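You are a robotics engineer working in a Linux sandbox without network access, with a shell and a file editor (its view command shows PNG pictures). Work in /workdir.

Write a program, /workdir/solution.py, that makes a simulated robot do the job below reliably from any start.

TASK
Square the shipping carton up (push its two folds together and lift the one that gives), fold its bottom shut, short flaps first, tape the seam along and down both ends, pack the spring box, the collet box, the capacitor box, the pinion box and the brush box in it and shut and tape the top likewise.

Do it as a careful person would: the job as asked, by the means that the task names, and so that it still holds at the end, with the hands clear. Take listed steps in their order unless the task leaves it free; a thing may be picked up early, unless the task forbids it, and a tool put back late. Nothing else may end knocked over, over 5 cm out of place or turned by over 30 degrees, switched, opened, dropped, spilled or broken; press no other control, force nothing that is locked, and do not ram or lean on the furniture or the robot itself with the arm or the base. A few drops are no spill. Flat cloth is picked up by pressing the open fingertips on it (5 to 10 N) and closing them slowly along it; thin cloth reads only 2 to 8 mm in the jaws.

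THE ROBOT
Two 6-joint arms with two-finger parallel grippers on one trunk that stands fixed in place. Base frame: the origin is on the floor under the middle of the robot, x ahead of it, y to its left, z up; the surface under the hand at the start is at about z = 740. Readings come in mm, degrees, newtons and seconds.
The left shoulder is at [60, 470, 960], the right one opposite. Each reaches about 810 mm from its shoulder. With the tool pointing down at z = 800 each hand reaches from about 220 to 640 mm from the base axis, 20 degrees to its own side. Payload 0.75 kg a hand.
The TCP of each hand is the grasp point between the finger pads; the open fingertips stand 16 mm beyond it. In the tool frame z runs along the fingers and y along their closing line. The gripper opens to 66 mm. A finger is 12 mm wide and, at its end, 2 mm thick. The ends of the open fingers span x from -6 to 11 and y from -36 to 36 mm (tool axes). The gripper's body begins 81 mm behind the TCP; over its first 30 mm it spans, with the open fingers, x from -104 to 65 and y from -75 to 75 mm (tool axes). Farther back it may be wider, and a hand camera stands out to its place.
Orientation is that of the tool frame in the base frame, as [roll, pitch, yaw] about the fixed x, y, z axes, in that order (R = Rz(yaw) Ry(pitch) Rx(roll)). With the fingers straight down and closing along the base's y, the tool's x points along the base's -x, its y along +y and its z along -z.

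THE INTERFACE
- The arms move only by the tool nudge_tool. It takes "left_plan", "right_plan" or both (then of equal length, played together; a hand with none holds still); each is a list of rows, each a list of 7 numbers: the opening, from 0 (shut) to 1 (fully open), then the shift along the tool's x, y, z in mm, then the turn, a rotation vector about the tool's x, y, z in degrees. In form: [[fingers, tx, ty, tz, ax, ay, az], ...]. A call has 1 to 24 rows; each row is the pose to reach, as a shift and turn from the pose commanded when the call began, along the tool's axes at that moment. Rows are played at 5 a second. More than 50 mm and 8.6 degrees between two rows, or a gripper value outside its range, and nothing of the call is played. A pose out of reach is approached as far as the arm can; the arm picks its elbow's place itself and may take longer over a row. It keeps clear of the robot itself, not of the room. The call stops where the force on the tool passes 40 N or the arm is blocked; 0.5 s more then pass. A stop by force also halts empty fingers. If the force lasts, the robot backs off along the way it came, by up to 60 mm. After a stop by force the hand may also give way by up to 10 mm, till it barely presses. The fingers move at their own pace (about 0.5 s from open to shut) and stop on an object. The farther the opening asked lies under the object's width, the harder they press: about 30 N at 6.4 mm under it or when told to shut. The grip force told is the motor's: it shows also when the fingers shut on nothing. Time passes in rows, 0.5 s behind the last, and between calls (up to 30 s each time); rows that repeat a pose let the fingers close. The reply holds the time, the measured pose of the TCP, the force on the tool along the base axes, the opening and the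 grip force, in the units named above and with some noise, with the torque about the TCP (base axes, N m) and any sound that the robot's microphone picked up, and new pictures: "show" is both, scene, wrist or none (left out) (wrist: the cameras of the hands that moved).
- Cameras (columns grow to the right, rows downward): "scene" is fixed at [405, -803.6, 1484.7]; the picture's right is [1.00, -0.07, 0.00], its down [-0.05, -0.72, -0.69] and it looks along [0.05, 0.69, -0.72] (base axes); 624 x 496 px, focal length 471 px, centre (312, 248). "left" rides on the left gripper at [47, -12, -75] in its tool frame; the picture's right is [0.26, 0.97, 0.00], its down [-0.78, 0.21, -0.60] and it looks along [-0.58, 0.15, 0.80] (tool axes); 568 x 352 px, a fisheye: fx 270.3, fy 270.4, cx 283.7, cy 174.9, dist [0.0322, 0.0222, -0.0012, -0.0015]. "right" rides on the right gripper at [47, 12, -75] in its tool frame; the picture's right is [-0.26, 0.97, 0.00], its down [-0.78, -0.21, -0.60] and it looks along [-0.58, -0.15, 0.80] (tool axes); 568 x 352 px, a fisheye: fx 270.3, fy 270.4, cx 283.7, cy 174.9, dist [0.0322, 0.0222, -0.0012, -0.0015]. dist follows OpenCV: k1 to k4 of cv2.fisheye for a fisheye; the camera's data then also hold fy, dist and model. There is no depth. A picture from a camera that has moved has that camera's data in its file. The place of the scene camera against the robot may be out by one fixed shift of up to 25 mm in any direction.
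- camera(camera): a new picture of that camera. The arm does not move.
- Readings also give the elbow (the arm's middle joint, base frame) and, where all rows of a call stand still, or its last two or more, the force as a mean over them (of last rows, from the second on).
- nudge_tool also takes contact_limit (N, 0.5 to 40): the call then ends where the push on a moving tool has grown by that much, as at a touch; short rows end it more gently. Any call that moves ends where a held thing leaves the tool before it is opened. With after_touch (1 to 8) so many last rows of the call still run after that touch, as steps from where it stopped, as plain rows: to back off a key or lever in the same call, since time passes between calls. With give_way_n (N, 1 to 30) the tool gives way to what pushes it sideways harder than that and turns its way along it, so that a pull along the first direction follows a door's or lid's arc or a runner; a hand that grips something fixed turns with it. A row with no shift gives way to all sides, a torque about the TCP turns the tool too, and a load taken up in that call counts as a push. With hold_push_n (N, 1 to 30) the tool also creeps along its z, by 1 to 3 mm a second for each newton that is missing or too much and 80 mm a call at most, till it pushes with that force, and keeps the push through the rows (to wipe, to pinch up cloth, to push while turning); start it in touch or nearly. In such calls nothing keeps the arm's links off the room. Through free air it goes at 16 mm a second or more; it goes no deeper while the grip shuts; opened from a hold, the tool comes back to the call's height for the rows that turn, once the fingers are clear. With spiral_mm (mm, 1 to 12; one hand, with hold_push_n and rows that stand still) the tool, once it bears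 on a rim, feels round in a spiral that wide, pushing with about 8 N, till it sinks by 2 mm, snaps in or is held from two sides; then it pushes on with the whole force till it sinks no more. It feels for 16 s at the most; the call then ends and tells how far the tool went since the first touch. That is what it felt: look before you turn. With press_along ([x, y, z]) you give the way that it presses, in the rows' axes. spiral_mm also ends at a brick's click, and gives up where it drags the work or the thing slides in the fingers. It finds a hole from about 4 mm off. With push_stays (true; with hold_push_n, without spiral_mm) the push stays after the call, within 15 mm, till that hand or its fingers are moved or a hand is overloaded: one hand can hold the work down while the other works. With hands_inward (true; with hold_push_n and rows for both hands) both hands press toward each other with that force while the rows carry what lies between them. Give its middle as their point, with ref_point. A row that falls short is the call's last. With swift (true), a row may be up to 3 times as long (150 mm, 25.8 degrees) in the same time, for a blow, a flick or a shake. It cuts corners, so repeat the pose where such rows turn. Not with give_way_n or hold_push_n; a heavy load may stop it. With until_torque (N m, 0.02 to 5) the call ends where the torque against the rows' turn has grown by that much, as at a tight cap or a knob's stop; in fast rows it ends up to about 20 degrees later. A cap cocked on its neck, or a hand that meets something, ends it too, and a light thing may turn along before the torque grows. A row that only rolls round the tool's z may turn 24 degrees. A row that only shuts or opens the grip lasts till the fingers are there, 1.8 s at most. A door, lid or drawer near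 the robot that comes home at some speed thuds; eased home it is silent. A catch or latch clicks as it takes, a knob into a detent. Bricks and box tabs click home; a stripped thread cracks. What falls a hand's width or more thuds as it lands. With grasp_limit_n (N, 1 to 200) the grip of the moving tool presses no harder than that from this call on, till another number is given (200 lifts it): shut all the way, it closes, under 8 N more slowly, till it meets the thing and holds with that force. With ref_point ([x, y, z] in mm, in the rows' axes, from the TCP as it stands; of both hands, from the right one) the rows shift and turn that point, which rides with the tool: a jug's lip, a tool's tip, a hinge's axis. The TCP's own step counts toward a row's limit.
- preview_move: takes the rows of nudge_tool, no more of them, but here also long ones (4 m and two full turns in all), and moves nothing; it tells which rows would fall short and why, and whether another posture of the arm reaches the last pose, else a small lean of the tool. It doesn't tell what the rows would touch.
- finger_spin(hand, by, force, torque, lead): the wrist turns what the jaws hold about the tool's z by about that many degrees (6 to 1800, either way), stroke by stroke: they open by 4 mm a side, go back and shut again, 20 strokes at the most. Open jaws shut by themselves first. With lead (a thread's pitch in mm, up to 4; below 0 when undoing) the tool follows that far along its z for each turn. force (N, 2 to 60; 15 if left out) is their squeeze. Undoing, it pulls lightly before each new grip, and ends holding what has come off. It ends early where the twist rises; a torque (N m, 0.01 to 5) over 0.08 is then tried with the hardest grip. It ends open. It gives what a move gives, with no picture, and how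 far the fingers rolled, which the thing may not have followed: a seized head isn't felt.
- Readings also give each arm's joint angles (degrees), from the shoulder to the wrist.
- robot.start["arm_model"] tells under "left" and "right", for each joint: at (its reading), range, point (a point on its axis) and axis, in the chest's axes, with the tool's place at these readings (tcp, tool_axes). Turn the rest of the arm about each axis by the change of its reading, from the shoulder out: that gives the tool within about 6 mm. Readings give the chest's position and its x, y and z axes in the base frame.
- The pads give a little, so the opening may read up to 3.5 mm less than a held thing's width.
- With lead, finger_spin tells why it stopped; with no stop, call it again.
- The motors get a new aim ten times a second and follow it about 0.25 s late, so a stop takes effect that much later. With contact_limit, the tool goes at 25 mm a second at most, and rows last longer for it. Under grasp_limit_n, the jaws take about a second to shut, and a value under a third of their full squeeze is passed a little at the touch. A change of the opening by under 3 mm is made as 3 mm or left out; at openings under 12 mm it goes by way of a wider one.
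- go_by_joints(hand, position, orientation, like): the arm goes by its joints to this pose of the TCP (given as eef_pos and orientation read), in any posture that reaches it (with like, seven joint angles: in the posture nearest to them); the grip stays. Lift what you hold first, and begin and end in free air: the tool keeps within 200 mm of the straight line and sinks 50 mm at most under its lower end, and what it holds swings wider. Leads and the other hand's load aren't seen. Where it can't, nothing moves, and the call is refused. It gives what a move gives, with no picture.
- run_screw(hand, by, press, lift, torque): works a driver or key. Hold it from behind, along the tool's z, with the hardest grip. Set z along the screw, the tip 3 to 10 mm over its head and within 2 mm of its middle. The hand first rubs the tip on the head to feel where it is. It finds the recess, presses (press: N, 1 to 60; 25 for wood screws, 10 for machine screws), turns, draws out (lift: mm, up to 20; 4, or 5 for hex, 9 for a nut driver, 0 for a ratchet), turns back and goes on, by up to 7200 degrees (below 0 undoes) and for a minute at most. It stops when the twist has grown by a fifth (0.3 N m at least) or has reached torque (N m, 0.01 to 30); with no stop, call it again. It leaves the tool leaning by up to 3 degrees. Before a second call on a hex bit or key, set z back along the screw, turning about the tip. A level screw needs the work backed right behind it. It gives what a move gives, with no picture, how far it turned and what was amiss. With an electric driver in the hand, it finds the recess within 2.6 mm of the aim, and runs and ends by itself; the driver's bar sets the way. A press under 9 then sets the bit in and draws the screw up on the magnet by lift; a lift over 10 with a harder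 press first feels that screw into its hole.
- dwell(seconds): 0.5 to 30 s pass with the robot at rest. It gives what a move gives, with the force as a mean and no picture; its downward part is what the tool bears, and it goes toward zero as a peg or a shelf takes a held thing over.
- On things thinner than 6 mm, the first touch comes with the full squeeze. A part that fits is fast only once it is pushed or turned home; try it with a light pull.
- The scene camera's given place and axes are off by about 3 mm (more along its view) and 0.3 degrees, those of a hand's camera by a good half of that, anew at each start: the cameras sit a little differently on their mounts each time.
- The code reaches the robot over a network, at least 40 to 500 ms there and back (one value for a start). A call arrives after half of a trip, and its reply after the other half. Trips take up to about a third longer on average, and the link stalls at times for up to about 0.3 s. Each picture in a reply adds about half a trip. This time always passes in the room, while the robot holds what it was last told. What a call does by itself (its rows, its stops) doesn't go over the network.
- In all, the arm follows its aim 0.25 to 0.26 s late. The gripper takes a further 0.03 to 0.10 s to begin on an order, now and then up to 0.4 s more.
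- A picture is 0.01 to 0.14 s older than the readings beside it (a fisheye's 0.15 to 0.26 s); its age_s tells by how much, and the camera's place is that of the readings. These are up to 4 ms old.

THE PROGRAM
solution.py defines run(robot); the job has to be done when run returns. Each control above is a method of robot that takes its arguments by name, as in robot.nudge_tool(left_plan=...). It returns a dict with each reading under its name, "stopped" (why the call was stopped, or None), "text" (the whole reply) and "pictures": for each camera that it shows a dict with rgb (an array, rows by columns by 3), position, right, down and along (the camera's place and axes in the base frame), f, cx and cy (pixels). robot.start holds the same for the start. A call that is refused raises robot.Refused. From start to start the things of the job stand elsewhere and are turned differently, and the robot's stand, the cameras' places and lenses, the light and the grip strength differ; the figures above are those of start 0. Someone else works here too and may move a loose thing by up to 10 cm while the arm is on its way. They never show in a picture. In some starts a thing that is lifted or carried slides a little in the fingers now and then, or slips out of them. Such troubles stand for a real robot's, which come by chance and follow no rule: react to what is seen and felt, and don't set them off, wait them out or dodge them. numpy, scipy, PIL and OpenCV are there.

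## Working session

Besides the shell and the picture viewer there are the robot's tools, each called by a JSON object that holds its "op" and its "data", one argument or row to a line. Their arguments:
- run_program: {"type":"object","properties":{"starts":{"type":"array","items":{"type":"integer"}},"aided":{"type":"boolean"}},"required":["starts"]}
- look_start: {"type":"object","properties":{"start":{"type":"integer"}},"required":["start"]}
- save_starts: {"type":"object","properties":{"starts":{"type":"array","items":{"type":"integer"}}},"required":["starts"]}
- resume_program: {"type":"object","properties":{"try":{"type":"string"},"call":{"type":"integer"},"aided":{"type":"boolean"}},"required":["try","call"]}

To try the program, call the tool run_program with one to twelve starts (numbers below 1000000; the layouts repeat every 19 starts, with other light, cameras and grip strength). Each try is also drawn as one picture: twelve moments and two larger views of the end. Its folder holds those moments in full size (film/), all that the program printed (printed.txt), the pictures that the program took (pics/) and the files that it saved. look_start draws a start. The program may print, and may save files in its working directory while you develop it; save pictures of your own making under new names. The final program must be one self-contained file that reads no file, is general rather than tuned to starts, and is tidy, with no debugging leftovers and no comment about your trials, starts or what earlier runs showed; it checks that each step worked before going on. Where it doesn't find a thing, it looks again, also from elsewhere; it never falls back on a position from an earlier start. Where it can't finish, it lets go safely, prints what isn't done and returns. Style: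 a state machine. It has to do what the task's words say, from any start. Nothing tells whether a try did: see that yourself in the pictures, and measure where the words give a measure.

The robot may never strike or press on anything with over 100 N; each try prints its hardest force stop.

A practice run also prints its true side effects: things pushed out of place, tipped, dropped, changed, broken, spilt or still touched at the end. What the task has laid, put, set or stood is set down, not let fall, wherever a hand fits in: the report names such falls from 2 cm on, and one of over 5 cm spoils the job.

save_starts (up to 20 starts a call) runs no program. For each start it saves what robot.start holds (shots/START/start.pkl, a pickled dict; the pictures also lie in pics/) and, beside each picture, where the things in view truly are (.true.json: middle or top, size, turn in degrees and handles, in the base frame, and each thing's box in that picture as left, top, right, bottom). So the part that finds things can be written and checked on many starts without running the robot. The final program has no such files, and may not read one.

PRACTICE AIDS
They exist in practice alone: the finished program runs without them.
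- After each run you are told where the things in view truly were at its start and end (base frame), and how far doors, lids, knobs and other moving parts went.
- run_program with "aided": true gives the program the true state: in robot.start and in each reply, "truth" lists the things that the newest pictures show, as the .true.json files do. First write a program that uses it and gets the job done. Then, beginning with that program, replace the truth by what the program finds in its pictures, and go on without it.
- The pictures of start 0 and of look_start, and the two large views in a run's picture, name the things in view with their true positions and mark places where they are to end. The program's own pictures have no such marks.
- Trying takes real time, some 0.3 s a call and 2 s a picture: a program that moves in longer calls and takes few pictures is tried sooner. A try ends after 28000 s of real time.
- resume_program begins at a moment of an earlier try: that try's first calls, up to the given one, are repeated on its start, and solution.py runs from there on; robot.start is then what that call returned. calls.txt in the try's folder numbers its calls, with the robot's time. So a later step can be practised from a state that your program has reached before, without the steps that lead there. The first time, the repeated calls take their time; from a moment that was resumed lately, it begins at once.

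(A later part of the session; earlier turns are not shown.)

View /tmp/v1.png

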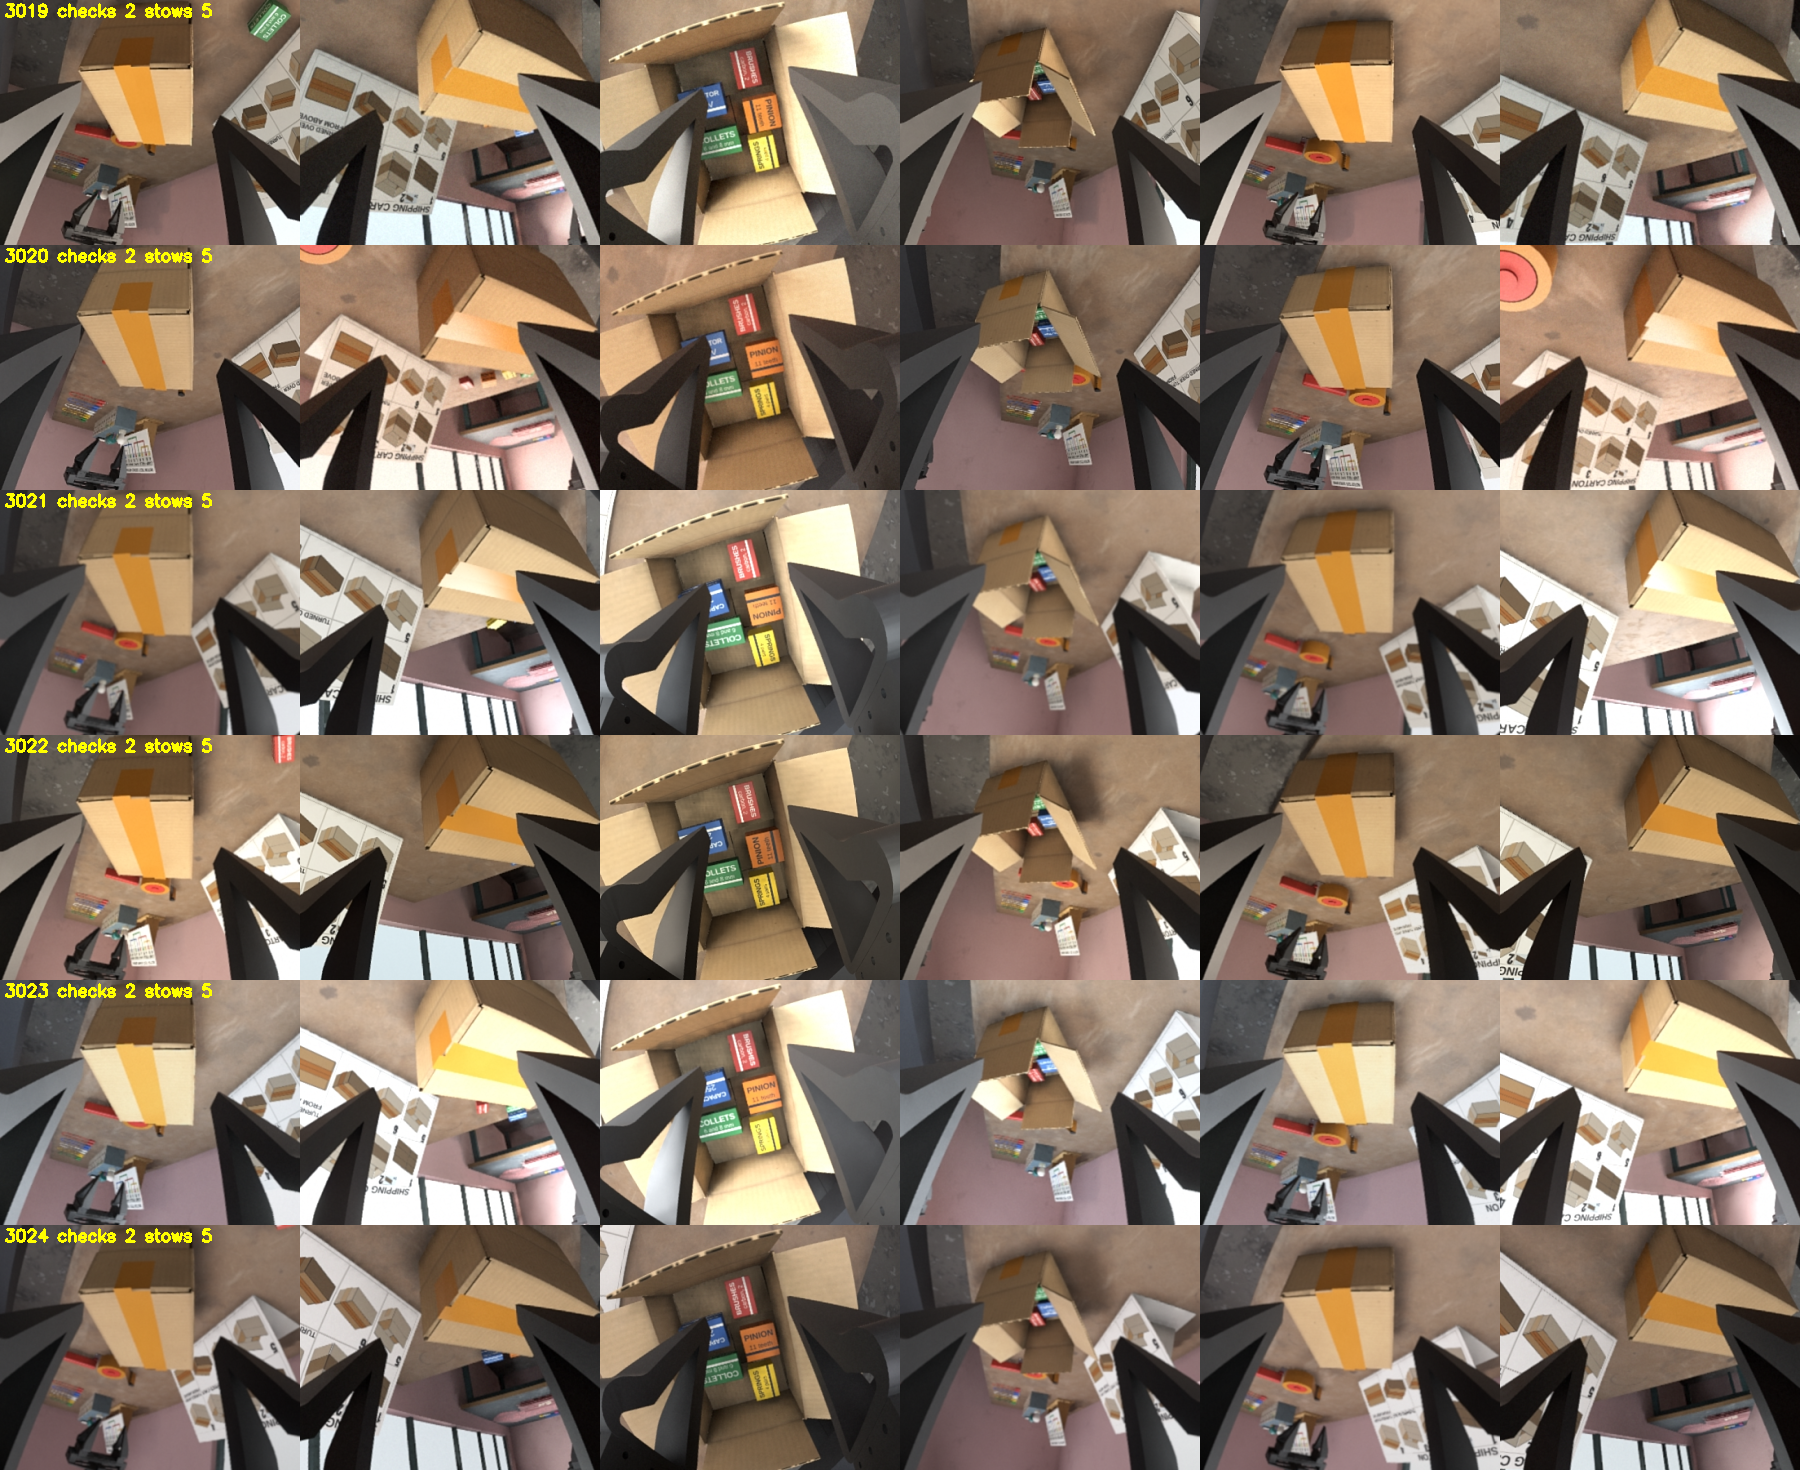

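View /workdir/runs/142_start3014/film.png

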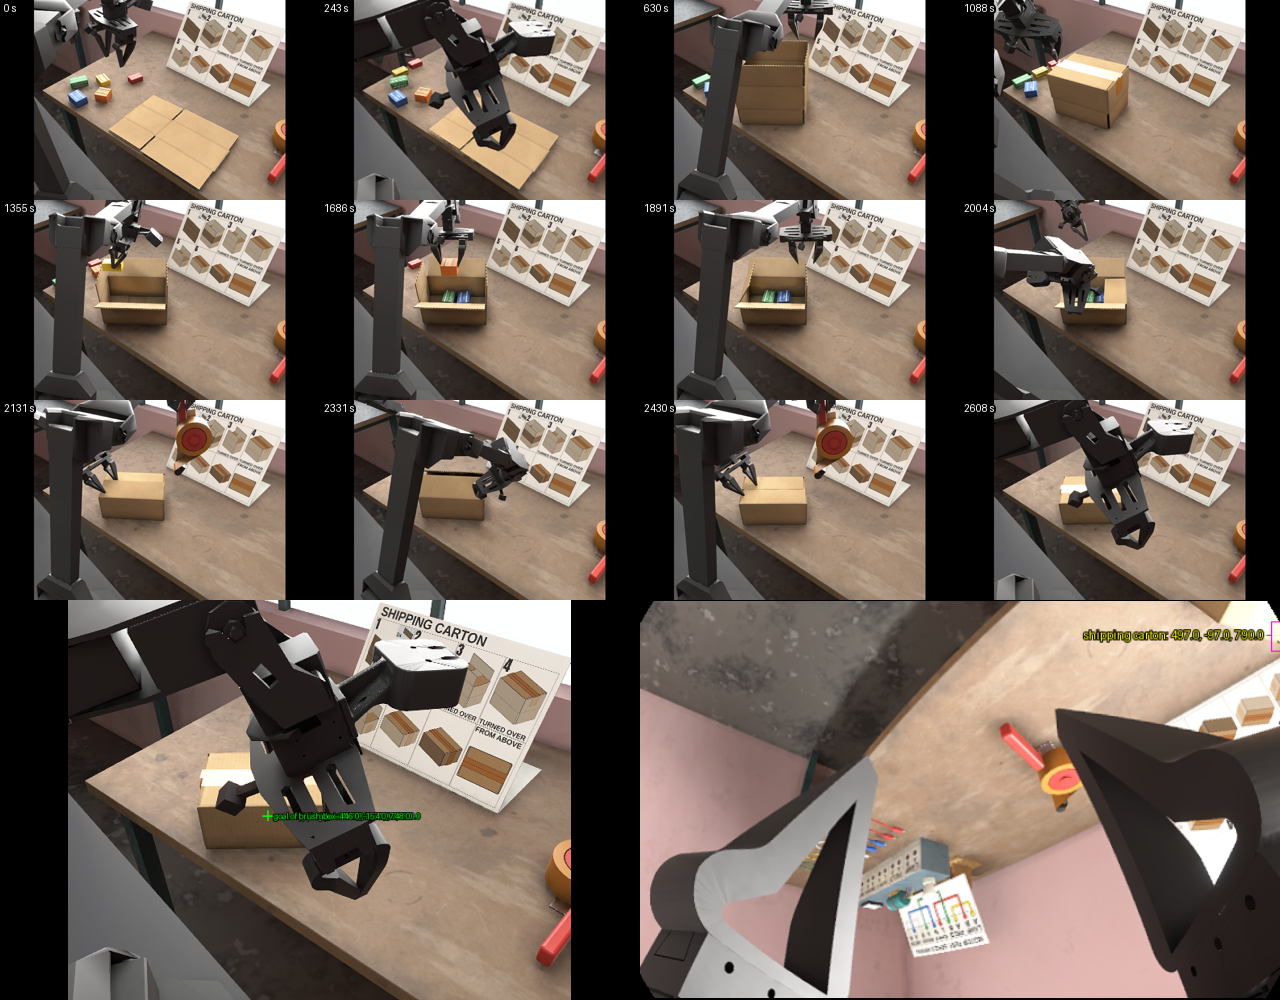

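{"op": "run_program", "data": {
  "starts": [3025,3026,3027,3028,3029,3030,3031,3044,3045,3046,3047,3048]
}}

```text
start 3025: the program ran to its end; ended at 2117 s after 910 calls; force stops 0; side effects: none; picture: runs/143_start3025/film.png
truly, at the start (base frame, mm): shipping carton middle [471.0, -193.0, 742.0], turned -95.0 degrees; spring box middle [531.0, 99.0, 753.0], turned -130.0 degrees; shipping carton inside top [429.0, -190.0, 818.0], turned -95.0 degrees; collet box middle [452.0, 55.0, 755.0], turned 92.0 degrees; capacitor box middle [357.0, 45.0, 756.0], turned 25.0 degrees; pinion box middle [302.0, -49.0, 758.0], turned 63.0 degrees; brush box middle [323.0, 176.0, 752.0], turned -115.0 degrees; shipping carton back wall middle [459.0, -343.0, 751.0], turned to 178.0 degrees (shut 90.0, open 0.0); shipping carton back bottom flap middle [373.0, -336.0, 751.0], turned to 0.0 degrees (shut 90.0, open 0.0); shipping carton back top flap middle [545.0, -350.0, 751.0], turned to 0.0 degrees (shut 90.0, open 0.0); shipping carton front bottom flap middle [385.0, -186.0, 742.0], turned to 0.0 degrees (shut 90.0, open 0.0); shipping carton left wall middle [474.0, -158.0, 748.0], turned to 2.0 degrees (shut 90.0, open 0.0); shipping carton left bottom flap middle [392.0, -151.0, 748.0], turned to 0.0 degrees (shut 90.0, open 0.0); shipping carton front top flap middle [557.0, -200.0, 742.0], turned to 0.0 degrees (shut 90.0, open 0.0); shipping carton left top flap middle [556.0, -165.0, 748.0], turned to 0.0 degrees (shut 90.0, open 0.0); red tape gun middle [463.0, -599.0, 769.0], turned 22.0 degrees
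truly, at the end (base frame, mm): shipping carton middle [486.0, -98.0, 790.0], turned -39.0 degrees; shipping carton inside top [438.0, -158.0, 748.0], turned -39.0 degrees; red tape gun middle [471.0, -602.0, 769.0], turned 21.0 degrees
truly, parts that move: shipping carton back wall turns from 90 (shut) to 0 (open) degrees: 178 at the start, 45 to 178 on the way, 91.9 at the end; shipping carton back bottom flap turns from 90 (shut) to 0 (open) degrees: 0 at the start, -6.2 to 90.3 on the way, 90 at the end; shipping carton back top flap turns from 90 (shut) to 0 (open) degrees: 0 at the start, -97.2 to 90.3 on the way, 90.1 at the end; shipping carton front bottom flap turns from 90 (shut) to 0 (open) degrees: 0 at the start, -1.5 to 90.3 on the way, 90 at the end; shipping carton left wall turns from 90 (shut) to 0 (open) degrees: 2 at the start, 2 to 135 on the way, 88.1 at the end; shipping carton left bottom flap turns from 90 (shut) to 0 (open) degrees: 0 at the start, -1.9 to 146.2 on the way, 89.7 at the end; shipping carton front top flap turns from 90 (shut) to 0 (open) degrees: 0 at the start, -110.5 to 90.4 on the way, 90.3 at the end; shipping carton left top flap turns from 90 (shut) to 0 (open) degrees: 0 at the start, -3.3 to 142.5 on the way, 90 at the end
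The carton is packed, shut and taped.

start 3026: the program ran to its end; ended at 2169 s after 842 calls; force stops 0; side effects: none; picture: runs/143_start3026/film.png
truly, at the start (base frame, mm): spring box middle [374.0, 194.0, 753.0], turned 61.0 degrees; shipping carton inside top [380.0, -150.0, 818.0], turned -48.0 degrees; collet box middle [292.0, 251.0, 755.0], turned -73.0 degrees; capacitor box middle [305.0, 105.0, 756.0], turned 89.0 degrees; pinion box middle [607.0, 109.0, 758.0], turned -51.0 degrees; brush box middle [522.0, 89.0, 752.0], turned -60.0 degrees; shipping carton left bottom flap middle [326.0, -151.0, 748.0], turned to 0.0 degrees (shut 90.0, open 0.0); shipping carton front bottom flap middle [347.0, -179.0, 742.0], turned to 0.0 degrees (shut 90.0, open 0.0); shipping carton left wall middle [387.0, -95.0, 748.0], turned to 2.0 degrees (shut 90.0, open 0.0); shipping carton left top flap middle [448.0, -40.0, 748.0], turned to 0.0 degrees (shut 90.0, open 0.0); shipping carton front top flap middle [474.0, -63.0, 742.0], turned to 0.0 degrees (shut 90.0, open 0.0); shipping carton back bottom flap middle [448.0, -290.0, 751.0], turned to 0.0 degrees (shut 90.0, open 0.0); shipping carton back wall middle [512.0, -232.0, 751.0], turned to 178.0 degrees (shut 90.0, open 0.0); shipping carton right wall middle [536.0, -258.0, 744.0], turned to 2.0 degrees (shut 90.0, open 0.0); shipping carton back top flap middle [576.0, -174.0, 751.0], turned to 0.0 degrees (shut 90.0, open 0.0); shipping carton right top flap middle [596.0, -202.0, 744.0], turned to -0.0 degrees (shut 90.0, open 0.0)
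truly, at the end (base frame, mm): shipping carton middle [486.0, -100.0, 790.0], turned -40.0 degrees; shipping carton inside top [436.0, -158.0, 748.0], turned -40.0 degrees
truly, parts that move: shipping carton left bottom flap turns from 90 (shut) to 0 (open) degrees: 0 at the start, -3.1 to 142.6 on the way, 89.7 at the end; shipping carton front bottom flap turns from 90 (shut) to 0 (open) degrees: 0 at the start, -1.5 to 90.3 on the way, 90 at the end; shipping carton left wall turns from 90 (shut) to 0 (open) degrees: 2 at the start, 2 to 135 on the way, 88 at the end; shipping carton left top flap turns from 90 (shut) to 0 (open) degrees: 0 at the start, -5 to 142.5 on the way, 90 at the end; shipping carton front top flap turns from 90 (shut) to 0 (open) degrees: 0 at the start, -109.5 to 90.3 on the way, 90.3 at the end; shipping carton back bottom flap turns from 90 (shut) to 0 (open) degrees: 0 at the start, -5.4 to 90.4 on the way, 90 at the end; shipping carton back wall turns from 90 (shut) to 0 (open) degrees: 178 at the start, 45 to 178 on the way, 92 at the end; shipping carton right wall turns from 90 (shut) to 0 (open) degrees: 2 at the start, 2 to 135 on the way, 88 at the end
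The carton is packed, shut and taped.

start 3027: the program ran to its end; ended at 2296 s after 978 calls; force stops 0; side effects: none; picture: runs/143_start3027/film.png
truly, at the start (base frame, mm): shipping carton middle [468.0, -57.0, 742.0], turned -81.0 degrees; spring box middle [525.0, 141.0, 753.0], turned -42.0 degrees; shipping carton inside top [426.0, -64.0, 818.0], turned -81.0 degrees; collet box middle [333.0, 118.0, 755.0], turned 95.0 degrees; capacitor box middle [486.0, 237.0, 756.0], turned -6.0 degrees; pinion box middle [308.0, 254.0, 758.0], turned 154.0 degrees; brush box middle [421.0, 142.0, 752.0], turned 155.0 degrees; shipping carton left bottom flap middle [381.0, -35.0, 748.0], turned to 0.0 degrees (shut 90.0, open 0.0); shipping carton front bottom flap middle [382.0, -71.0, 742.0], turned to 0.0 degrees (shut 90.0, open 0.0); shipping carton left wall middle [462.0, -22.0, 748.0], turned to 2.0 degrees (shut 90.0, open 0.0); shipping carton back bottom flap middle [406.0, -219.0, 751.0], turned to 0.0 degrees (shut 90.0, open 0.0); shipping carton back wall middle [491.0, -205.0, 751.0], turned to 178.0 degrees (shut 90.0, open 0.0); shipping carton right bottom flap middle [415.0, -253.0, 744.0], turned to -0.0 degrees (shut 90.0, open 0.0); shipping carton left top flap middle [544.0, -9.0, 748.0], turned to 0.0 degrees (shut 90.0, open 0.0); shipping carton front top flap middle [553.0, -43.0, 742.0], turned to 0.0 degrees (shut 90.0, open 0.0); shipping carton right wall middle [497.0, -240.0, 744.0], turned to 2.0 degrees (shut 90.0, open 0.0)
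truly, at the end (base frame, mm): shipping carton middle [492.0, -105.0, 790.0], turned -43.0 degrees; shipping carton inside top [440.0, -161.0, 748.0], turned -43.0 degrees
truly, parts that move: shipping carton left bottom flap turns from 90 (shut) to 0 (open) degrees: 0 at the start, -1.7 to 143.1 on the way, 89.7 at the end; shipping carton front bottom flap turns from 90 (shut) to 0 (open) degrees: 0 at the start, -1.5 to 90.3 on the way, 90 at the end; shipping carton left wall turns from 90 (shut) to 0 (open) degrees: 2 at the start, 2 to 135 on the way, 87.5 at the end; shipping carton back bottom flap turns from 90 (shut) to 0 (open) degrees: 0 at the start, -5.1 to 90.4 on the way, 90 at the end; shipping carton back wall turns from 90 (shut) to 0 (open) degrees: 178 at the start, 45 to 178 on the way, 92.5 at the end; shipping carton right bottom flap turns from 90 (shut) to 0 (open) degrees: -0 at the start, -3.3 to 145.8 on the way, 89.7 at the end; shipping carton left top flap turns from 90 (shut) to 0 (open) degrees: 0 at the start, -2.8 to 142.5 on the way, 90 at the end; shipping carton front top flap turns from 90 (shut) to 0 (open) degrees: 0 at the start, -109.6 to 90.3 on the way, 90.3 at the end
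pack: the fingers have missed the spring box
seek: a box is not in sight
pack: the spring box is not as it was
The carton is packed, shut and taped.

start 3028: the program ran to its end; ended at 2153 s after 904 calls; force stops 0; side effects: none; picture: runs/143_start3028/film.png
truly, at the start (base frame, mm): spring box middle [344.0, 177.0, 753.0], turned -82.0 degrees; shipping carton inside top [431.0, -183.0, 818.0], turned -113.0 degrees; collet box middle [399.0, 8.0, 755.0], turned -98.0 degrees; capacitor box middle [473.0, 26.0, 756.0], turned -100.0 degrees; pinion box middle [307.0, 87.0, 758.0], turned -149.0 degrees; brush box middle [564.0, -20.0, 752.0], turned -151.0 degrees; shipping carton front bottom flap middle [390.0, -166.0, 742.0], turned to 0.0 degrees (shut 90.0, open 0.0); shipping carton left bottom flap middle [407.0, -135.0, 748.0], turned to 0.0 degrees (shut 90.0, open 0.0); shipping carton back bottom flap middle [332.0, -304.0, 751.0], turned to 0.0 degrees (shut 90.0, open 0.0); shipping carton left wall middle [483.0, -167.0, 748.0], turned to 2.0 degrees (shut 90.0, open 0.0); shipping carton back wall middle [412.0, -337.0, 751.0], turned to 178.0 degrees (shut 90.0, open 0.0); shipping carton right bottom flap middle [323.0, -338.0, 744.0], turned to -0.0 degrees (shut 90.0, open 0.0); shipping carton right wall middle [399.0, -370.0, 744.0], turned to 2.0 degrees (shut 90.0, open 0.0); shipping carton left top flap middle [559.0, -198.0, 748.0], turned to 0.0 degrees (shut 90.0, open 0.0); shipping carton front top flap middle [549.0, -232.0, 742.0], turned to 0.0 degrees (shut 90.0, open 0.0); shipping carton back top flap middle [492.0, -371.0, 751.0], turned to 0.0 degrees (shut 90.0, open 0.0)
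truly, at the end (base frame, mm): shipping carton middle [491.0, -94.0, 790.0], turned -41.0 degrees; shipping carton inside top [440.0, -152.0, 748.0], turned -41.0 degrees
truly, parts that move: shipping carton front bottom flap turns from 90 (shut) to 0 (open) degrees: 0 at the start, -1.5 to 90.3 on the way, 90 at the end; shipping carton left bottom flap turns from 90 (shut) to 0 (open) degrees: 0 at the start, -1.8 to 142.4 on the way, 89.7 at the end; shipping carton back bottom flap turns from 90 (shut) to 0 (open) degrees: 0 at the start, -4.4 to 90.4 on the way, 90 at the end; shipping carton left wall turns from 90 (shut) to 0 (open) degrees: 2 at the start, 2 to 135 on the way, 88.7 at the end; shipping carton back wall turns from 90 (shut) to 0 (open) degrees: 178 at the start, 45 to 178 on the way, 91.3 at the end; shipping carton right bottom flap turns from 90 (shut) to 0 (open) degrees: -0 at the start, -3.4 to 141.7 on the way, 89.7 at the end; shipping carton right wall turns from 90 (shut) to 0 (open) degrees: 2 at the start, 2 to 135 on the way, 88.7 at the end; shipping carton left top flap turns from 90 (shut) to 0 (open) degrees: 0 at the start, 0 to 142.5 on the way, 90 at the end
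seek: a box is not in sight
clear: the fingers have missed the capacitor box
The carton is packed, shut and taped.

start 3029: the program ran to its end; ended at 1999 s after 858 calls; force stops 0; side effects: none; picture: runs/143_start3029/film.png
truly, at the start (base frame, mm): spring box middle [289.0, 111.0, 753.0], turned -152.0 degrees; shipping carton inside top [461.0, -146.0, 818.0], turned -84.0 degrees; collet box middle [384.0, 300.0, 755.0], turned -1.0 degrees; capacitor box middle [406.0, 57.0, 756.0], turned -128.0 degrees; pinion box middle [396.0, 176.0, 758.0], turned 40.0 degrees; brush box middle [547.0, 176.0, 752.0], turned -16.0 degrees; shipping carton front bottom flap middle [417.0, -151.0, 742.0], turned to 0.0 degrees (shut 90.0, open 0.0); shipping carton left bottom flap middle [418.0, -115.0, 748.0], turned to 0.0 degrees (shut 90.0, open 0.0); shipping carton back bottom flap middle [432.0, -300.0, 751.0], turned to 0.0 degrees (shut 90.0, open 0.0); shipping carton right bottom flap middle [439.0, -335.0, 744.0], turned to -0.0 degrees (shut 90.0, open 0.0); shipping carton left wall middle [500.0, -107.0, 748.0], turned to 2.0 degrees (shut 90.0, open 0.0); shipping carton back wall middle [518.0, -291.0, 751.0], turned to 178.0 degrees (shut 90.0, open 0.0); shipping carton right wall middle [521.0, -327.0, 744.0], turned to 2.0 degrees (shut 90.0, open 0.0); shipping carton left top flap middle [582.0, -99.0, 748.0], turned to 0.0 degrees (shut 90.0, open 0.0); shipping carton front top flap middle [589.0, -134.0, 742.0], turned to 0.0 degrees (shut 90.0, open 0.0); shipping carton back top flap middle [604.0, -283.0, 751.0], turned to 0.0 degrees (shut 90.0, open 0.0)
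truly, at the end (base frame, mm): shipping carton middle [498.0, -106.0, 790.0], turned -46.0 degrees; shipping carton inside top [443.0, -159.0, 748.0], turned -46.0 degrees
truly, parts that move: shipping carton front bottom flap turns from 90 (shut) to 0 (open) degrees: 0 at the start, -0.5 to 90.3 on the way, 90 at the end; shipping carton left bottom flap turns from 90 (shut) to 0 (open) degrees: 0 at the start, -5.3 to 142.6 on the way, 89.7 at the end; shipping carton back bottom flap turns from 90 (shut) to 0 (open) degrees: 0 at the start, -6.7 to 90.3 on the way, 90 at the end; shipping carton right bottom flap turns from 90 (shut) to 0 (open) degrees: -0 at the start, -3.7 to 144.1 on the way, 89.7 at the end; shipping carton left wall turns from 90 (shut) to 0 (open) degrees: 2 at the start, 2 to 135 on the way, 88.3 at the end; shipping carton back wall turns from 90 (shut) to 0 (open) degrees: 178 at the start, 45 to 178 on the way, 91.7 at the end; shipping carton right wall turns from 90 (shut) to 0 (open) degrees: 2 at the start, 2 to 135 on the way, 88.3 at the end; shipping carton left top flap turns from 90 (shut) to 0 (open) degrees: 0 at the start, -0.4 to 142.5 on the way, 90 at the end
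pack: the fingers have missed the spring box
The carton is packed, shut and taped.

start 3030: the program ran to its end; ended at 2289 s after 914 calls; force stops 0; side effects: none; picture: runs/143_start3030/film.png
truly, at the start (base frame, mm): shipping carton middle [452.0, -83.0, 742.0], turned -93.0 degrees; spring box middle [281.0, 104.0, 753.0], turned -96.0 degrees; shipping carton inside top [410.0, -80.0, 818.0], turned -93.0 degrees; collet box middle [345.0, 268.0, 755.0], turned 63.0 degrees; capacitor box middle [580.0, 114.0, 756.0], turned 108.0 degrees; pinion box middle [503.0, 182.0, 758.0], turned -7.0 degrees; brush box middle [401.0, 151.0, 752.0], turned 77.0 degrees; shipping carton front bottom flap middle [366.0, -78.0, 742.0], turned to 0.0 degrees (shut 90.0, open 0.0); shipping carton left bottom flap middle [372.0, -43.0, 748.0], turned to 0.0 degrees (shut 90.0, open 0.0); shipping carton back bottom flap middle [357.0, -227.0, 751.0], turned to 0.0 degrees (shut 90.0, open 0.0); shipping carton left wall middle [454.0, -48.0, 748.0], turned to 2.0 degrees (shut 90.0, open 0.0); shipping carton right bottom flap middle [359.0, -263.0, 744.0], turned to -0.0 degrees (shut 90.0, open 0.0); shipping carton back wall middle [443.0, -233.0, 751.0], turned to 178.0 degrees (shut 90.0, open 0.0); shipping carton left top flap middle [537.0, -53.0, 748.0], turned to 0.0 degrees (shut 90.0, open 0.0); shipping carton front top flap middle [538.0, -88.0, 742.0], turned to 0.0 degrees (shut 90.0, open 0.0); shipping carton back top flap middle [529.0, -238.0, 751.0], turned to 0.0 degrees (shut 90.0, open 0.0)
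truly, at the end (base frame, mm): shipping carton middle [490.0, -102.0, 790.0], turned -46.0 degrees; shipping carton inside top [435.0, -156.0, 748.0], turned -46.0 degrees
truly, parts that move: shipping carton front bottom flap turns from 90 (shut) to 0 (open) degrees: 0 at the start, -1.5 to 90.3 on the way, 90 at the end; shipping carton left bottom flap turns from 90 (shut) to 0 (open) degrees: 0 at the start, -1.2 to 142.2 on the way, 89.7 at the end; shipping carton back bottom flap turns from 90 (shut) to 0 (open) degrees: 0 at the start, -6.8 to 90.3 on the way, 90 at the end; shipping carton left wall turns from 90 (shut) to 0 (open) degrees: 2 at the start, 2 to 135 on the way, 87.4 at the end; shipping carton right bottom flap turns from 90 (shut) to 0 (open) degrees: -0 at the start, -4 to 145.1 on the way, 89.7 at the end; shipping carton back wall turns from 90 (shut) to 0 (open) degrees: 178 at the start, 45 to 178 on the way, 92.6 at the end; shipping carton left top flap turns from 90 (shut) to 0 (open) degrees: 0 at the start, -1.7 to 142.5 on the way, 90 at the end; shipping carton front top flap turns from 90 (shut) to 0 (open) degrees: 0 at the start, -109.9 to 90.3 on the way, 90.3 at the end
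pack: the fingers have missed the spring box
The carton is packed, shut and taped.

start 3031: the program ran to its end; ended at 2020 s after 828 calls; force stops 0; side effects: none; picture: runs/143_start3031/film.png
truly, at the start (base frame, mm): shipping carton middle [471.0, -106.0, 742.0], turned -86.0 degrees; spring box middle [365.0, 93.0, 753.0], turned -57.0 degrees; shipping carton inside top [429.0, -108.0, 818.0], turned -86.0 degrees; collet box middle [280.0, 202.0, 755.0], turned -97.0 degrees; capacitor box middle [365.0, 192.0, 756.0], turned -81.0 degrees; pinion box middle [465.0, 216.0, 758.0], turned 149.0 degrees; brush box middle [578.0, 66.0, 752.0], turned 164.0 degrees; shipping carton back bottom flap middle [395.0, -261.0, 751.0], turned to 0.0 degrees (shut 90.0, open 0.0); shipping carton front bottom flap middle [385.0, -111.0, 742.0], turned to 0.0 degrees (shut 90.0, open 0.0); shipping carton back wall middle [481.0, -255.0, 751.0], turned to 178.0 degrees (shut 90.0, open 0.0); shipping carton left bottom flap middle [387.0, -76.0, 748.0], turned to 0.0 degrees (shut 90.0, open 0.0); shipping carton left wall middle [469.0, -71.0, 748.0], turned to 2.0 degrees (shut 90.0, open 0.0); shipping carton back top flap middle [567.0, -250.0, 751.0], turned to 0.0 degrees (shut 90.0, open 0.0); shipping carton front top flap middle [558.0, -100.0, 742.0], turned to 0.0 degrees (shut 90.0, open 0.0); shipping carton left top flap middle [551.0, -65.0, 748.0], turned to 0.0 degrees (shut 90.0, open 0.0)
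truly, at the end (base frame, mm): shipping carton middle [477.0, -101.0, 790.0], turned -40.0 degrees; shipping carton inside top [428.0, -161.0, 748.0], turned -40.0 degrees
truly, parts that move: shipping carton back bottom flap turns from 90 (shut) to 0 (open) degrees: 0 at the start, -6.4 to 90.3 on the way, 90 at the end; shipping carton front bottom flap turns from 90 (shut) to 0 (open) degrees: 0 at the start, -2.1 to 90.3 on the way, 90 at the end; shipping carton back wall turns from 90 (shut) to 0 (open) degrees: 178 at the start, 45 to 178 on the way, 90.7 at the end; shipping carton left bottom flap turns from 90 (shut) to 0 (open) degrees: 0 at the start, -2.1 to 138.6 on the way, 89.7 at the end; shipping carton left wall turns from 90 (shut) to 0 (open) degrees: 2 at the start, 2 to 135 on the way, 89.3 at the end; shipping carton back top flap turns from 90 (shut) to 0 (open) degrees: 0 at the start, -96 to 90.4 on the way, 90.2 at the end; shipping carton front top flap turns from 90 (shut) to 0 (open) degrees: 0 at the start, -113 to 90.4 on the way, 90.4 at the end; shipping carton left top flap turns from 90 (shut) to 0 (open) degrees: 0 at the start, -5.8 to 142.6 on the way, 90.8 at the end
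The carton is packed, shut and taped.

start 3044: the program ran to its end; ended at 1995 s after 866 calls; force stops 0; side effects: none; picture: runs/143_start3044/film.png
truly, at the start (base frame, mm): shipping carton middle [471.0, -193.0, 742.0], turned -95.0 degrees; spring box middle [531.0, 100.0, 753.0], turned -130.0 degrees; shipping carton inside top [429.0, -190.0, 818.0], turned -95.0 degrees; collet box middle [452.0, 56.0, 755.0], turned 92.0 degrees; capacitor box middle [357.0, 45.0, 756.0], turned 25.0 degrees; pinion box middle [302.0, -48.0, 758.0], turned 63.0 degrees; brush box middle [323.0, 176.0, 752.0], turned -115.0 degrees; shipping carton left bottom flap middle [392.0, -151.0, 748.0], turned to 0.0 degrees (shut 90.0, open 0.0); shipping carton front bottom flap middle [385.0, -186.0, 742.0], turned to 0.0 degrees (shut 90.0, open 0.0); shipping carton left wall middle [474.0, -158.0, 748.0], turned to 2.0 degrees (shut 90.0, open 0.0); shipping carton back bottom flap middle [373.0, -335.0, 751.0], turned to 0.0 degrees (shut 90.0, open 0.0); shipping carton back wall middle [459.0, -342.0, 751.0], turned to 178.0 degrees (shut 90.0, open 0.0); shipping carton left top flap middle [556.0, -165.0, 748.0], turned to 0.0 degrees (shut 90.0, open 0.0); shipping carton front top flap middle [557.0, -200.0, 742.0], turned to 0.0 degrees (shut 90.0, open 0.0); shipping carton back top flap middle [545.0, -349.0, 751.0], turned to 0.0 degrees (shut 90.0, open 0.0)
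truly, at the end (base frame, mm): shipping carton middle [479.0, -102.0, 790.0], turned -40.0 degrees; shipping carton inside top [430.0, -160.0, 748.0], turned -40.0 degrees; red tape gun middle [466.0, -601.0, 769.0], turned 21.0 degrees
truly, parts that move: shipping carton left bottom flap turns from 90 (shut) to 0 (open) degrees: 0 at the start, -2.4 to 142.9 on the way, 89.7 at the end; shipping carton front bottom flap turns from 90 (shut) to 0 (open) degrees: 0 at the start, -1.1 to 90.3 on the way, 90 at the end; shipping carton left wall turns from 90 (shut) to 0 (open) degrees: 2 at the start, 2 to 135 on the way, 87.9 at the end; shipping carton back bottom flap turns from 90 (shut) to 0 (open) degrees: 0 at the start, -5.8 to 90.4 on the way, 90 at the end; shipping carton back wall turns from 90 (shut) to 0 (open) degrees: 178 at the start, 45 to 178 on the way, 92.1 at the end; shipping carton left top flap turns from 90 (shut) to 0 (open) degrees: 0 at the start, 0 to 142.5 on the way, 90 at the end; shipping carton front top flap turns from 90 (shut) to 0 (open) degrees: 0 at the start, -100.4 to 90.4 on the way, 90.3 at the end; shipping carton back top flap turns from 90 (shut) to 0 (open) degrees: 0 at the start, -96.6 to 90.3 on the way, 90 at the end
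The carton is packed, shut and taped.

start 3045: the program ran to its end; ended at 2297 s after 939 calls; force stops 0; side effects: none; picture: runs/143_start3045/film.png
truly, at the start (base frame, mm): shipping carton middle [411.0, -121.0, 742.0], turned -48.0 degrees; spring box middle [374.0, 194.0, 753.0], turned 61.0 degrees; shipping carton inside top [380.0, -150.0, 818.0], turned -48.0 degrees; collet box middle [292.0, 251.0, 755.0], turned -73.0 degrees; capacitor box middle [305.0, 105.0, 756.0], turned 89.0 degrees; pinion box middle [607.0, 109.0, 758.0], turned -51.0 degrees; brush box middle [522.0, 89.0, 752.0], turned -60.0 degrees; shipping carton left bottom flap middle [326.0, -151.0, 748.0], turned to 0.0 degrees (shut 90.0, open 0.0); shipping carton front bottom flap middle [347.0, -179.0, 742.0], turned to 0.0 degrees (shut 90.0, open 0.0); shipping carton left wall middle [387.0, -95.0, 748.0], turned to 2.0 degrees (shut 90.0, open 0.0); shipping carton left top flap middle [448.0, -40.0, 748.0], turned to 0.0 degrees (shut 90.0, open 0.0); shipping carton back bottom flap middle [448.0, -290.0, 751.0], turned to 0.0 degrees (shut 90.0, open 0.0); shipping carton front top flap middle [474.0, -63.0, 742.0], turned to 0.0 degrees (shut 90.0, open 0.0); shipping carton back wall middle [512.0, -232.0, 751.0], turned to 178.0 degrees (shut 90.0, open 0.0); shipping carton back top flap middle [576.0, -174.0, 751.0], turned to 0.0 degrees (shut 90.0, open 0.0)
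truly, at the end (base frame, mm): shipping carton middle [490.0, -98.0, 790.0], turned -40.0 degrees; shipping carton inside top [441.0, -158.0, 748.0], turned -40.0 degrees
truly, parts that move: shipping carton left bottom flap turns from 90 (shut) to 0 (open) degrees: 0 at the start, -1.4 to 142.9 on the way, 89.7 at the end; shipping carton front bottom flap turns from 90 (shut) to 0 (open) degrees: 0 at the start, -1.5 to 90.3 on the way, 90 at the end; shipping carton left wall turns from 90 (shut) to 0 (open) degrees: 2 at the start, 2 to 135 on the way, 88.9 at the end; shipping carton left top flap turns from 90 (shut) to 0 (open) degrees: 0 at the start, -0.6 to 142.5 on the way, 90 at the end; shipping carton back bottom flap turns from 90 (shut) to 0 (open) degrees: 0 at the start, -9.2 to 90.4 on the way, 90 at the end; shipping carton front top flap turns from 90 (shut) to 0 (open) degrees: 0 at the start, -88.5 to 90.4 on the way, 90.3 at the end; shipping carton back wall turns from 90 (shut) to 0 (open) degrees: 178 at the start, 45 to 178 on the way, 91.1 at the end; shipping carton back top flap turns from 90 (shut) to 0 (open) degrees: 0 at the start, -98.8 to 90.3 on the way, 90 at the end
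seek: a box is not in sight
pack: stopped in row 7 (right hand): the held thing left the tool; the commanded pose is now the measured one
seek: a box is not in sight
pack: stopped in row 8 (right hand): the held thing left the tool; the commanded pose is now the measured one
The carton is packed, shut and taped.

start 3046: the program ran to its end; ended at 2573 s after 912 calls; force stops 0; side effects: none; picture: runs/143_start3046/film.png
truly, at the start (base frame, mm): shipping carton middle [468.0, -57.0, 742.0], turned -81.0 degrees; spring box middle [525.0, 141.0, 753.0], turned -42.0 degrees; shipping carton inside top [426.0, -64.0, 818.0], turned -81.0 degrees; collet box middle [333.0, 118.0, 755.0], turned 95.0 degrees; capacitor box middle [486.0, 237.0, 756.0], turned -6.0 degrees; pinion box middle [308.0, 254.0, 758.0], turned 154.0 degrees; brush box middle [421.0, 142.0, 752.0], turned 155.0 degrees; shipping carton left bottom flap middle [381.0, -35.0, 748.0], turned to 0.0 degrees (shut 90.0, open 0.0); shipping carton front bottom flap middle [382.0, -71.0, 742.0], turned to 0.0 degrees (shut 90.0, open 0.0); shipping carton left wall middle [462.0, -22.0, 748.0], turned to 2.0 degrees (shut 90.0, open 0.0); shipping carton back bottom flap middle [406.0, -219.0, 751.0], turned to 0.0 degrees (shut 90.0, open 0.0); shipping carton back wall middle [491.0, -205.0, 751.0], turned to 178.0 degrees (shut 90.0, open 0.0); shipping carton right bottom flap middle [415.0, -253.0, 744.0], turned to -0.0 degrees (shut 90.0, open 0.0); shipping carton left top flap middle [544.0, -10.0, 748.0], turned to 0.0 degrees (shut 90.0, open 0.0); shipping carton front top flap middle [553.0, -44.0, 742.0], turned to 0.0 degrees (shut 90.0, open 0.0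); shipping carton right wall middle [497.0, -240.0, 744.0], turned to 2.0 degrees (shut 90.0, open 0.0)
truly, at the end (base frame, mm): shipping carton middle [485.0, -101.0, 790.0], turned -40.0 degrees; shipping carton inside top [436.0, -160.0, 748.0], turned -40.0 degrees
truly, parts that move: shipping carton left bottom flap turns from 90 (shut) to 0 (open) degrees: 0 at the start, -1.4 to 142.7 on the way, 89.7 at the end; shipping carton front bottom flap turns from 90 (shut) to 0 (open) degrees: 0 at the start, -1.6 to 90.3 on the way, 90 at the end; shipping carton left wall turns from 90 (shut) to 0 (open) degrees: 2 at the start, 2 to 135 on the way, 88 at the end; shipping carton back bottom flap turns from 90 (shut) to 0 (open) degrees: 0 at the start, -7.8 to 90.3 on the way, 90 at the end; shipping carton back wall turns from 90 (shut) to 0 (open) degrees: 178 at the start, 45 to 178 on the way, 92 at the end; shipping carton right bottom flap turns from 90 (shut) to 0 (open) degrees: -0 at the start, -3.9 to 146.6 on the way, 89.7 at the end; shipping carton left top flap turns from 90 (shut) to 0 (open) degrees: 0 at the start, -2.3 to 142.5 on the way, 90 at the end; shipping carton front top flap turns from 90 (shut) to 0 (open) degrees: 0 at the start, -88.6 to 90.3 on the way, 90.3 at the end
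pack: the fingers have missed the collet box
The carton is packed, shut and taped.

start 3047: the program ran to its end; ended at 1013 s after 356 calls; force stops 0; side effects: none; picture: runs/143_start3047/film.png
truly, at the start (base frame, mm): spring box middle [345.0, 177.0, 753.0], turned -82.0 degrees; shipping carton inside top [431.0, -183.0, 818.0], turned -113.0 degrees; collet box middle [399.0, 8.0, 755.0], turned -98.0 degrees; capacitor box middle [473.0, 25.0, 756.0], turned -100.0 degrees; pinion box middle [307.0, 87.0, 758.0], turned -149.0 degrees; brush box middle [564.0, -21.0, 752.0], turned -151.0 degrees; shipping carton back top flap middle [492.0, -371.0, 751.0], turned to 0.0 degrees (shut 90.0, open 0.0); shipping carton back wall middle [412.0, -338.0, 751.0], turned to 178.0 degrees (shut 90.0, open 0.0); shipping carton left bottom flap middle [407.0, -135.0, 748.0], turned to 0.0 degrees (shut 90.0, open 0.0); shipping carton back bottom flap middle [332.0, -304.0, 751.0], turned to 0.0 degrees (shut 90.0, open 0.0); shipping carton right bottom flap middle [322.0, -338.0, 744.0], turned to -0.0 degrees (shut 90.0, open 0.0); shipping carton front bottom flap middle [390.0, -166.0, 742.0], turned to 0.0 degrees (shut 90.0, open 0.0); shipping carton front top flap middle [549.0, -232.0, 742.0], turned to 0.0 degrees (shut 90.0, open 0.0); shipping carton left wall middle [483.0, -167.0, 748.0], turned to 2.0 degrees (shut 90.0, open 0.0); shipping carton left top flap middle [559.0, -198.0, 748.0], turned to 0.0 degrees (shut 90.0, open 0.0); red tape gun middle [566.0, -617.0, 769.0], turned 8.0 degrees
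truly, at the end (base frame, mm): shipping carton middle [384.0, -214.0, 864.0], turned -45.0 degrees; spring box middle [345.0, 177.0, 753.0], turned -82.0 degrees; shipping carton inside top [438.0, -159.0, 906.0], turned -45.0 degrees; collet box middle [516.0, 252.0, 755.0], turned -180.0 degrees; capacitor box middle [427.0, 237.0, 756.0], turned -180.0 degrees; pinion box middle [307.0, 87.0, 758.0], turned -149.0 degrees; brush box middle [410.0, 136.0, 752.0], turned -140.0 degrees; red tape gun middle [466.0, -634.0, 788.0], turned 17.0 degrees; shipping carton front bottom flap middle [403.0, -194.0, 939.0], turned to 46.2 degrees (shut 90.0, open 0.0)
truly, parts that move: shipping carton back top flap turns from 90 (shut) to 0 (open) degrees: 0 at the start, -0.2 to 7.4 on the way, 0.3 at the end; shipping carton back wall turns from 90 (shut) to 0 (open) degrees: 178 at the start, 45.6 to 178 on the way, 92.6 at the end; shipping carton left bottom flap turns from 90 (shut) to 0 (open) degrees: 0 at the start, 0 to 142.6 on the way, 88.6 at the end; shipping carton back bottom flap turns from 90 (shut) to 0 (open) degrees: 0 at the start, -7.6 to 90.7 on the way, 53.3 at the end; shipping carton right bottom flap turns from 90 (shut) to 0 (open) degrees: -0 at the start, -0.1 to 141.5 on the way, 88.8 at the end; shipping carton front bottom flap turns from 90 (shut) to 0 (open) degrees: 0 at the start, -3 to 79 on the way, 46.2 at the end; shipping carton front top flap turns from 90 (shut) to 0 (open) degrees: 0 at the start, -0.2 to 2.1 on the way, 0.7 at the end; shipping carton left wall turns from 90 (shut) to 0 (open) degrees: 2 at the start, 2 to 134.4 on the way, 87.4 at the end
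take_gun: stopped in row 18 (right hand): the held thing left the tool; the commanded pose is now the measured one
take_gun: the tape gun is not where it was
take_gun: the tape gun is not where it was
take_gun: the tape gun is not where it was
take_gun: the tape gun is not where it was
Giving up at 'take_gun': the bottom is not shut and taped; the spring box is not packed; the collet box is not packed; the capacitor box is not packed; the pinion box is not packed; the brush box is not packed; the top is not shut and taped.

start 3048: the program ran to its end; ended at 2077 s after 817 calls; force stops 0; side effects: none; picture: runs/143_start3048/film.png
truly, at the start (base frame, mm): shipping carton middle [503.0, -143.0, 742.0], turned -84.0 degrees; spring box middle [289.0, 111.0, 753.0], turned -153.0 degrees; shipping carton inside top [461.0, -147.0, 818.0], turned -84.0 degrees; collet box middle [384.0, 300.0, 755.0], turned -1.0 degrees; capacitor box middle [406.0, 57.0, 756.0], turned -128.0 degrees; pinion box middle [396.0, 176.0, 758.0], turned 40.0 degrees; brush box middle [547.0, 176.0, 752.0], turned -16.0 degrees; shipping carton left bottom flap middle [418.0, -116.0, 748.0], turned to 0.0 degrees (shut 90.0, open 0.0); shipping carton left wall middle [500.0, -108.0, 748.0], turned to 2.0 degrees (shut 90.0, open 0.0); shipping carton front bottom flap middle [417.0, -151.0, 742.0], turned to 0.0 degrees (shut 90.0, open 0.0); shipping carton left top flap middle [582.0, -99.0, 748.0], turned to 0.0 degrees (shut 90.0, open 0.0); shipping carton back bottom flap middle [432.0, -300.0, 751.0], turned to 0.0 degrees (shut 90.0, open 0.0); shipping carton front top flap middle [589.0, -134.0, 742.0], turned to 0.0 degrees (shut 90.0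, open 0.0); shipping carton right bottom flap middle [439.0, -335.0, 744.0], turned to -0.0 degrees (shut 90.0, open 0.0); shipping carton back wall middle [518.0, -292.0, 751.0], turned to 178.0 degrees (shut 90.0, open 0.0)
truly, at the end (base frame, mm): shipping carton middle [489.0, -100.0, 790.0], turned -39.0 degrees; shipping carton inside top [440.0, -159.0, 748.0], turned -39.0 degrees
truly, parts that move: shipping carton left bottom flap turns from 90 (shut) to 0 (open) degrees: 0 at the start, -0.5 to 142.6 on the way, 89.7 at the end; shipping carton left wall turns from 90 (shut) to 0 (open) degrees: 2 at the start, 2 to 133.8 on the way, 87.9 at the end; shipping carton front bottom flap turns from 90 (shut) to 0 (open) degrees: 0 at the start, -2.3 to 90.3 on the way, 90 at the end; shipping carton left top flap turns from 90 (shut) to 0 (open) degrees: 0 at the start, 0 to 142.5 on the way, 90 at the end; shipping carton back bottom flap turns from 90 (shut) to 0 (open) degrees: 0 at the start, -7.3 to 90.3 on the way, 90 at the end; shipping carton front top flap turns from 90 (shut) to 0 (open) degrees: 0 at the start, -88.5 to 90.3 on the way, 90.3 at the end; shipping carton right bottom flap turns from 90 (shut) to 0 (open) degrees: -0 at the start, -0 to 146.5 on the way, 89.7 at the end; shipping carton back wall turns from 90 (shut) to 0 (open) degrees: 178 at the start, 46.2 to 178 on the way, 92.1 at the end
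The carton is packed, shut and taped.
```

```bash
cd /workdir && python dev/verify.py 143_ && tail -42 runs/143_start3047/calls.txt | tr '\n' ';' && ls runs/143_start3047/pics/*.png | sort -t/ -k4 -n | tail -32 | xargs -n1 basename | tr '\n' ' '; grep -n "class Gun" -A48 src/*.py | cut -d- -f3- | cut -c1-140; grep -n "class Handle" -A22 src/*.py | cut -d- -f3- | cut -c1-140
```

```text
315 885.4 s nudge_tool;316 889.7 s nudge_tool;317 894.0 s nudge_tool;318 894.4 s camera;319 894.9 s camera;320 904.8 s nudge_tool;321 905.2 s camera;322 906.9 s nudge_tool;323 908.6 s nudge_tool;324 912.1 s nudge_tool;325 916.5 s nudge_tool;326 920.8 s nudge_tool;327 925.3 s nudge_tool;328 929.6 s nudge_tool;329 930.9 s nudge_tool;330 932.2 s nudge_tool;331 932.5 s camera;332 937.2 s nudge_tool;333 941.5 s nudge_tool;334 945.9 s nudge_tool;335 946.2 s camera;336 946.8 s camera;337 956.3 s nudge_tool;338 956.6 s camera;339 958.6 s nudge_tool;340 960.3 s nudge_tool;341 963.8 s nudge_tool;342 968.1 s nudge_tool;343 972.4 s nudge_tool;344 976.9 s nudge_tool;345 981.1 s nudge_tool;346 982.5 s nudge_tool;347 983.7 s nudge_tool;348 984.1 s camera;349 988.8 s nudge_tool;350 993.1 s nudge_tool;351 997.6 s nudge_tool;352 997.9 s camera;353 998.5 s camera;354 1003.7 s nudge_tool;355 1008.2 s nudge_tool;356 1012.5 s nudge_tool;259_scene.png 260_left.png 261_right.png 280_scene.png 281_left.png 282_right.png 287_scene.png 288_left.png 289_right.png 299_scene.png 300_left.png 301_right.png 304_right.png 319_scene.png 323_left.png 324_right.png 326_right.png 337_scene.png 341_left.png 342_right.png 344_right.png 355_scene.png 359_left.png 360_right.png 362_right.png 373_scene.png 377_left.png 378_right.png 380_right.png 391_scene.png 395_left.png 396_right.png src/15_things.py:105:class Gun(namedtuple("Gun",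 "pose")):
    """The tape gun, in a frame whose x runs from the handle to the roller and whose z is along the roller."""

    ON_SIDE, WEIGHT = 29.0, 5.0
    ROLLER, ROLLER_RADIUS = np.array([141.5, -50.5, 0]), 12.0
    BALLS = np.array([[42, 8, 0, 58], [130, -45, 0, 32], [-40, -17, 0, 25], [-130, -17, 0, 25]], float)

    def moved(self, pose):
        return self._replace(pose=pose)

    def blocks(self):
        """The coloured parts: the handle, and the roll as eight slices."""
        roll = [Block(self.pose @ upright([37, 11, 2], 22.5 * i), np.array([51.0, 10.1, 24])) for i in range(8)]
        return [Block(self.pose @ upright([-89.5, -15.5, 1], 0), np.array([64.0, 10, 18]))] + roll

    @staticmethod
    def grip(slope):
        """The hand's pose in the gun's frame."""
        return Pose(np.array([-50.0, -17, -10]), axes(X * cos(slope) - Z * sin(slope), X))

    def bulk(self):
        return self.blocks()[:1] + [Block(self.pose @ upright([60, 0, 0], 0), np.array([94.0, 63, 29]))]


class Handle(Gun):
    """What a hand's camera sees of the tape gun from close by."""

    def blocks(self):
        return [Block(self.pose @ upright([-86.5, -17, 1], 0), np.array([62.0, 10, 18]))]


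BOXES = {"spring": (60, 40, 26), "collet": (70, 42, 30), "capacitor": (66, 46, 32), "pinion": (50, 50, 36),
         "brush": (56, 36, 24)}
src/15_things.py:129:class Handle(Gun):
    """What a hand's camera sees of the tape gun from close by."""

    def blocks(self):
        return [Block(self.pose @ upright([-86.5, -17, 1], 0), np.array([62.0, 10, 18]))]


BOXES = {"spring": (60, 40, 26), "collet": (70, 42, 30), "capacitor": (66, 46, 32), "pinion": (50, 50, 36),
         "brush": (56, 36, 24)}
```

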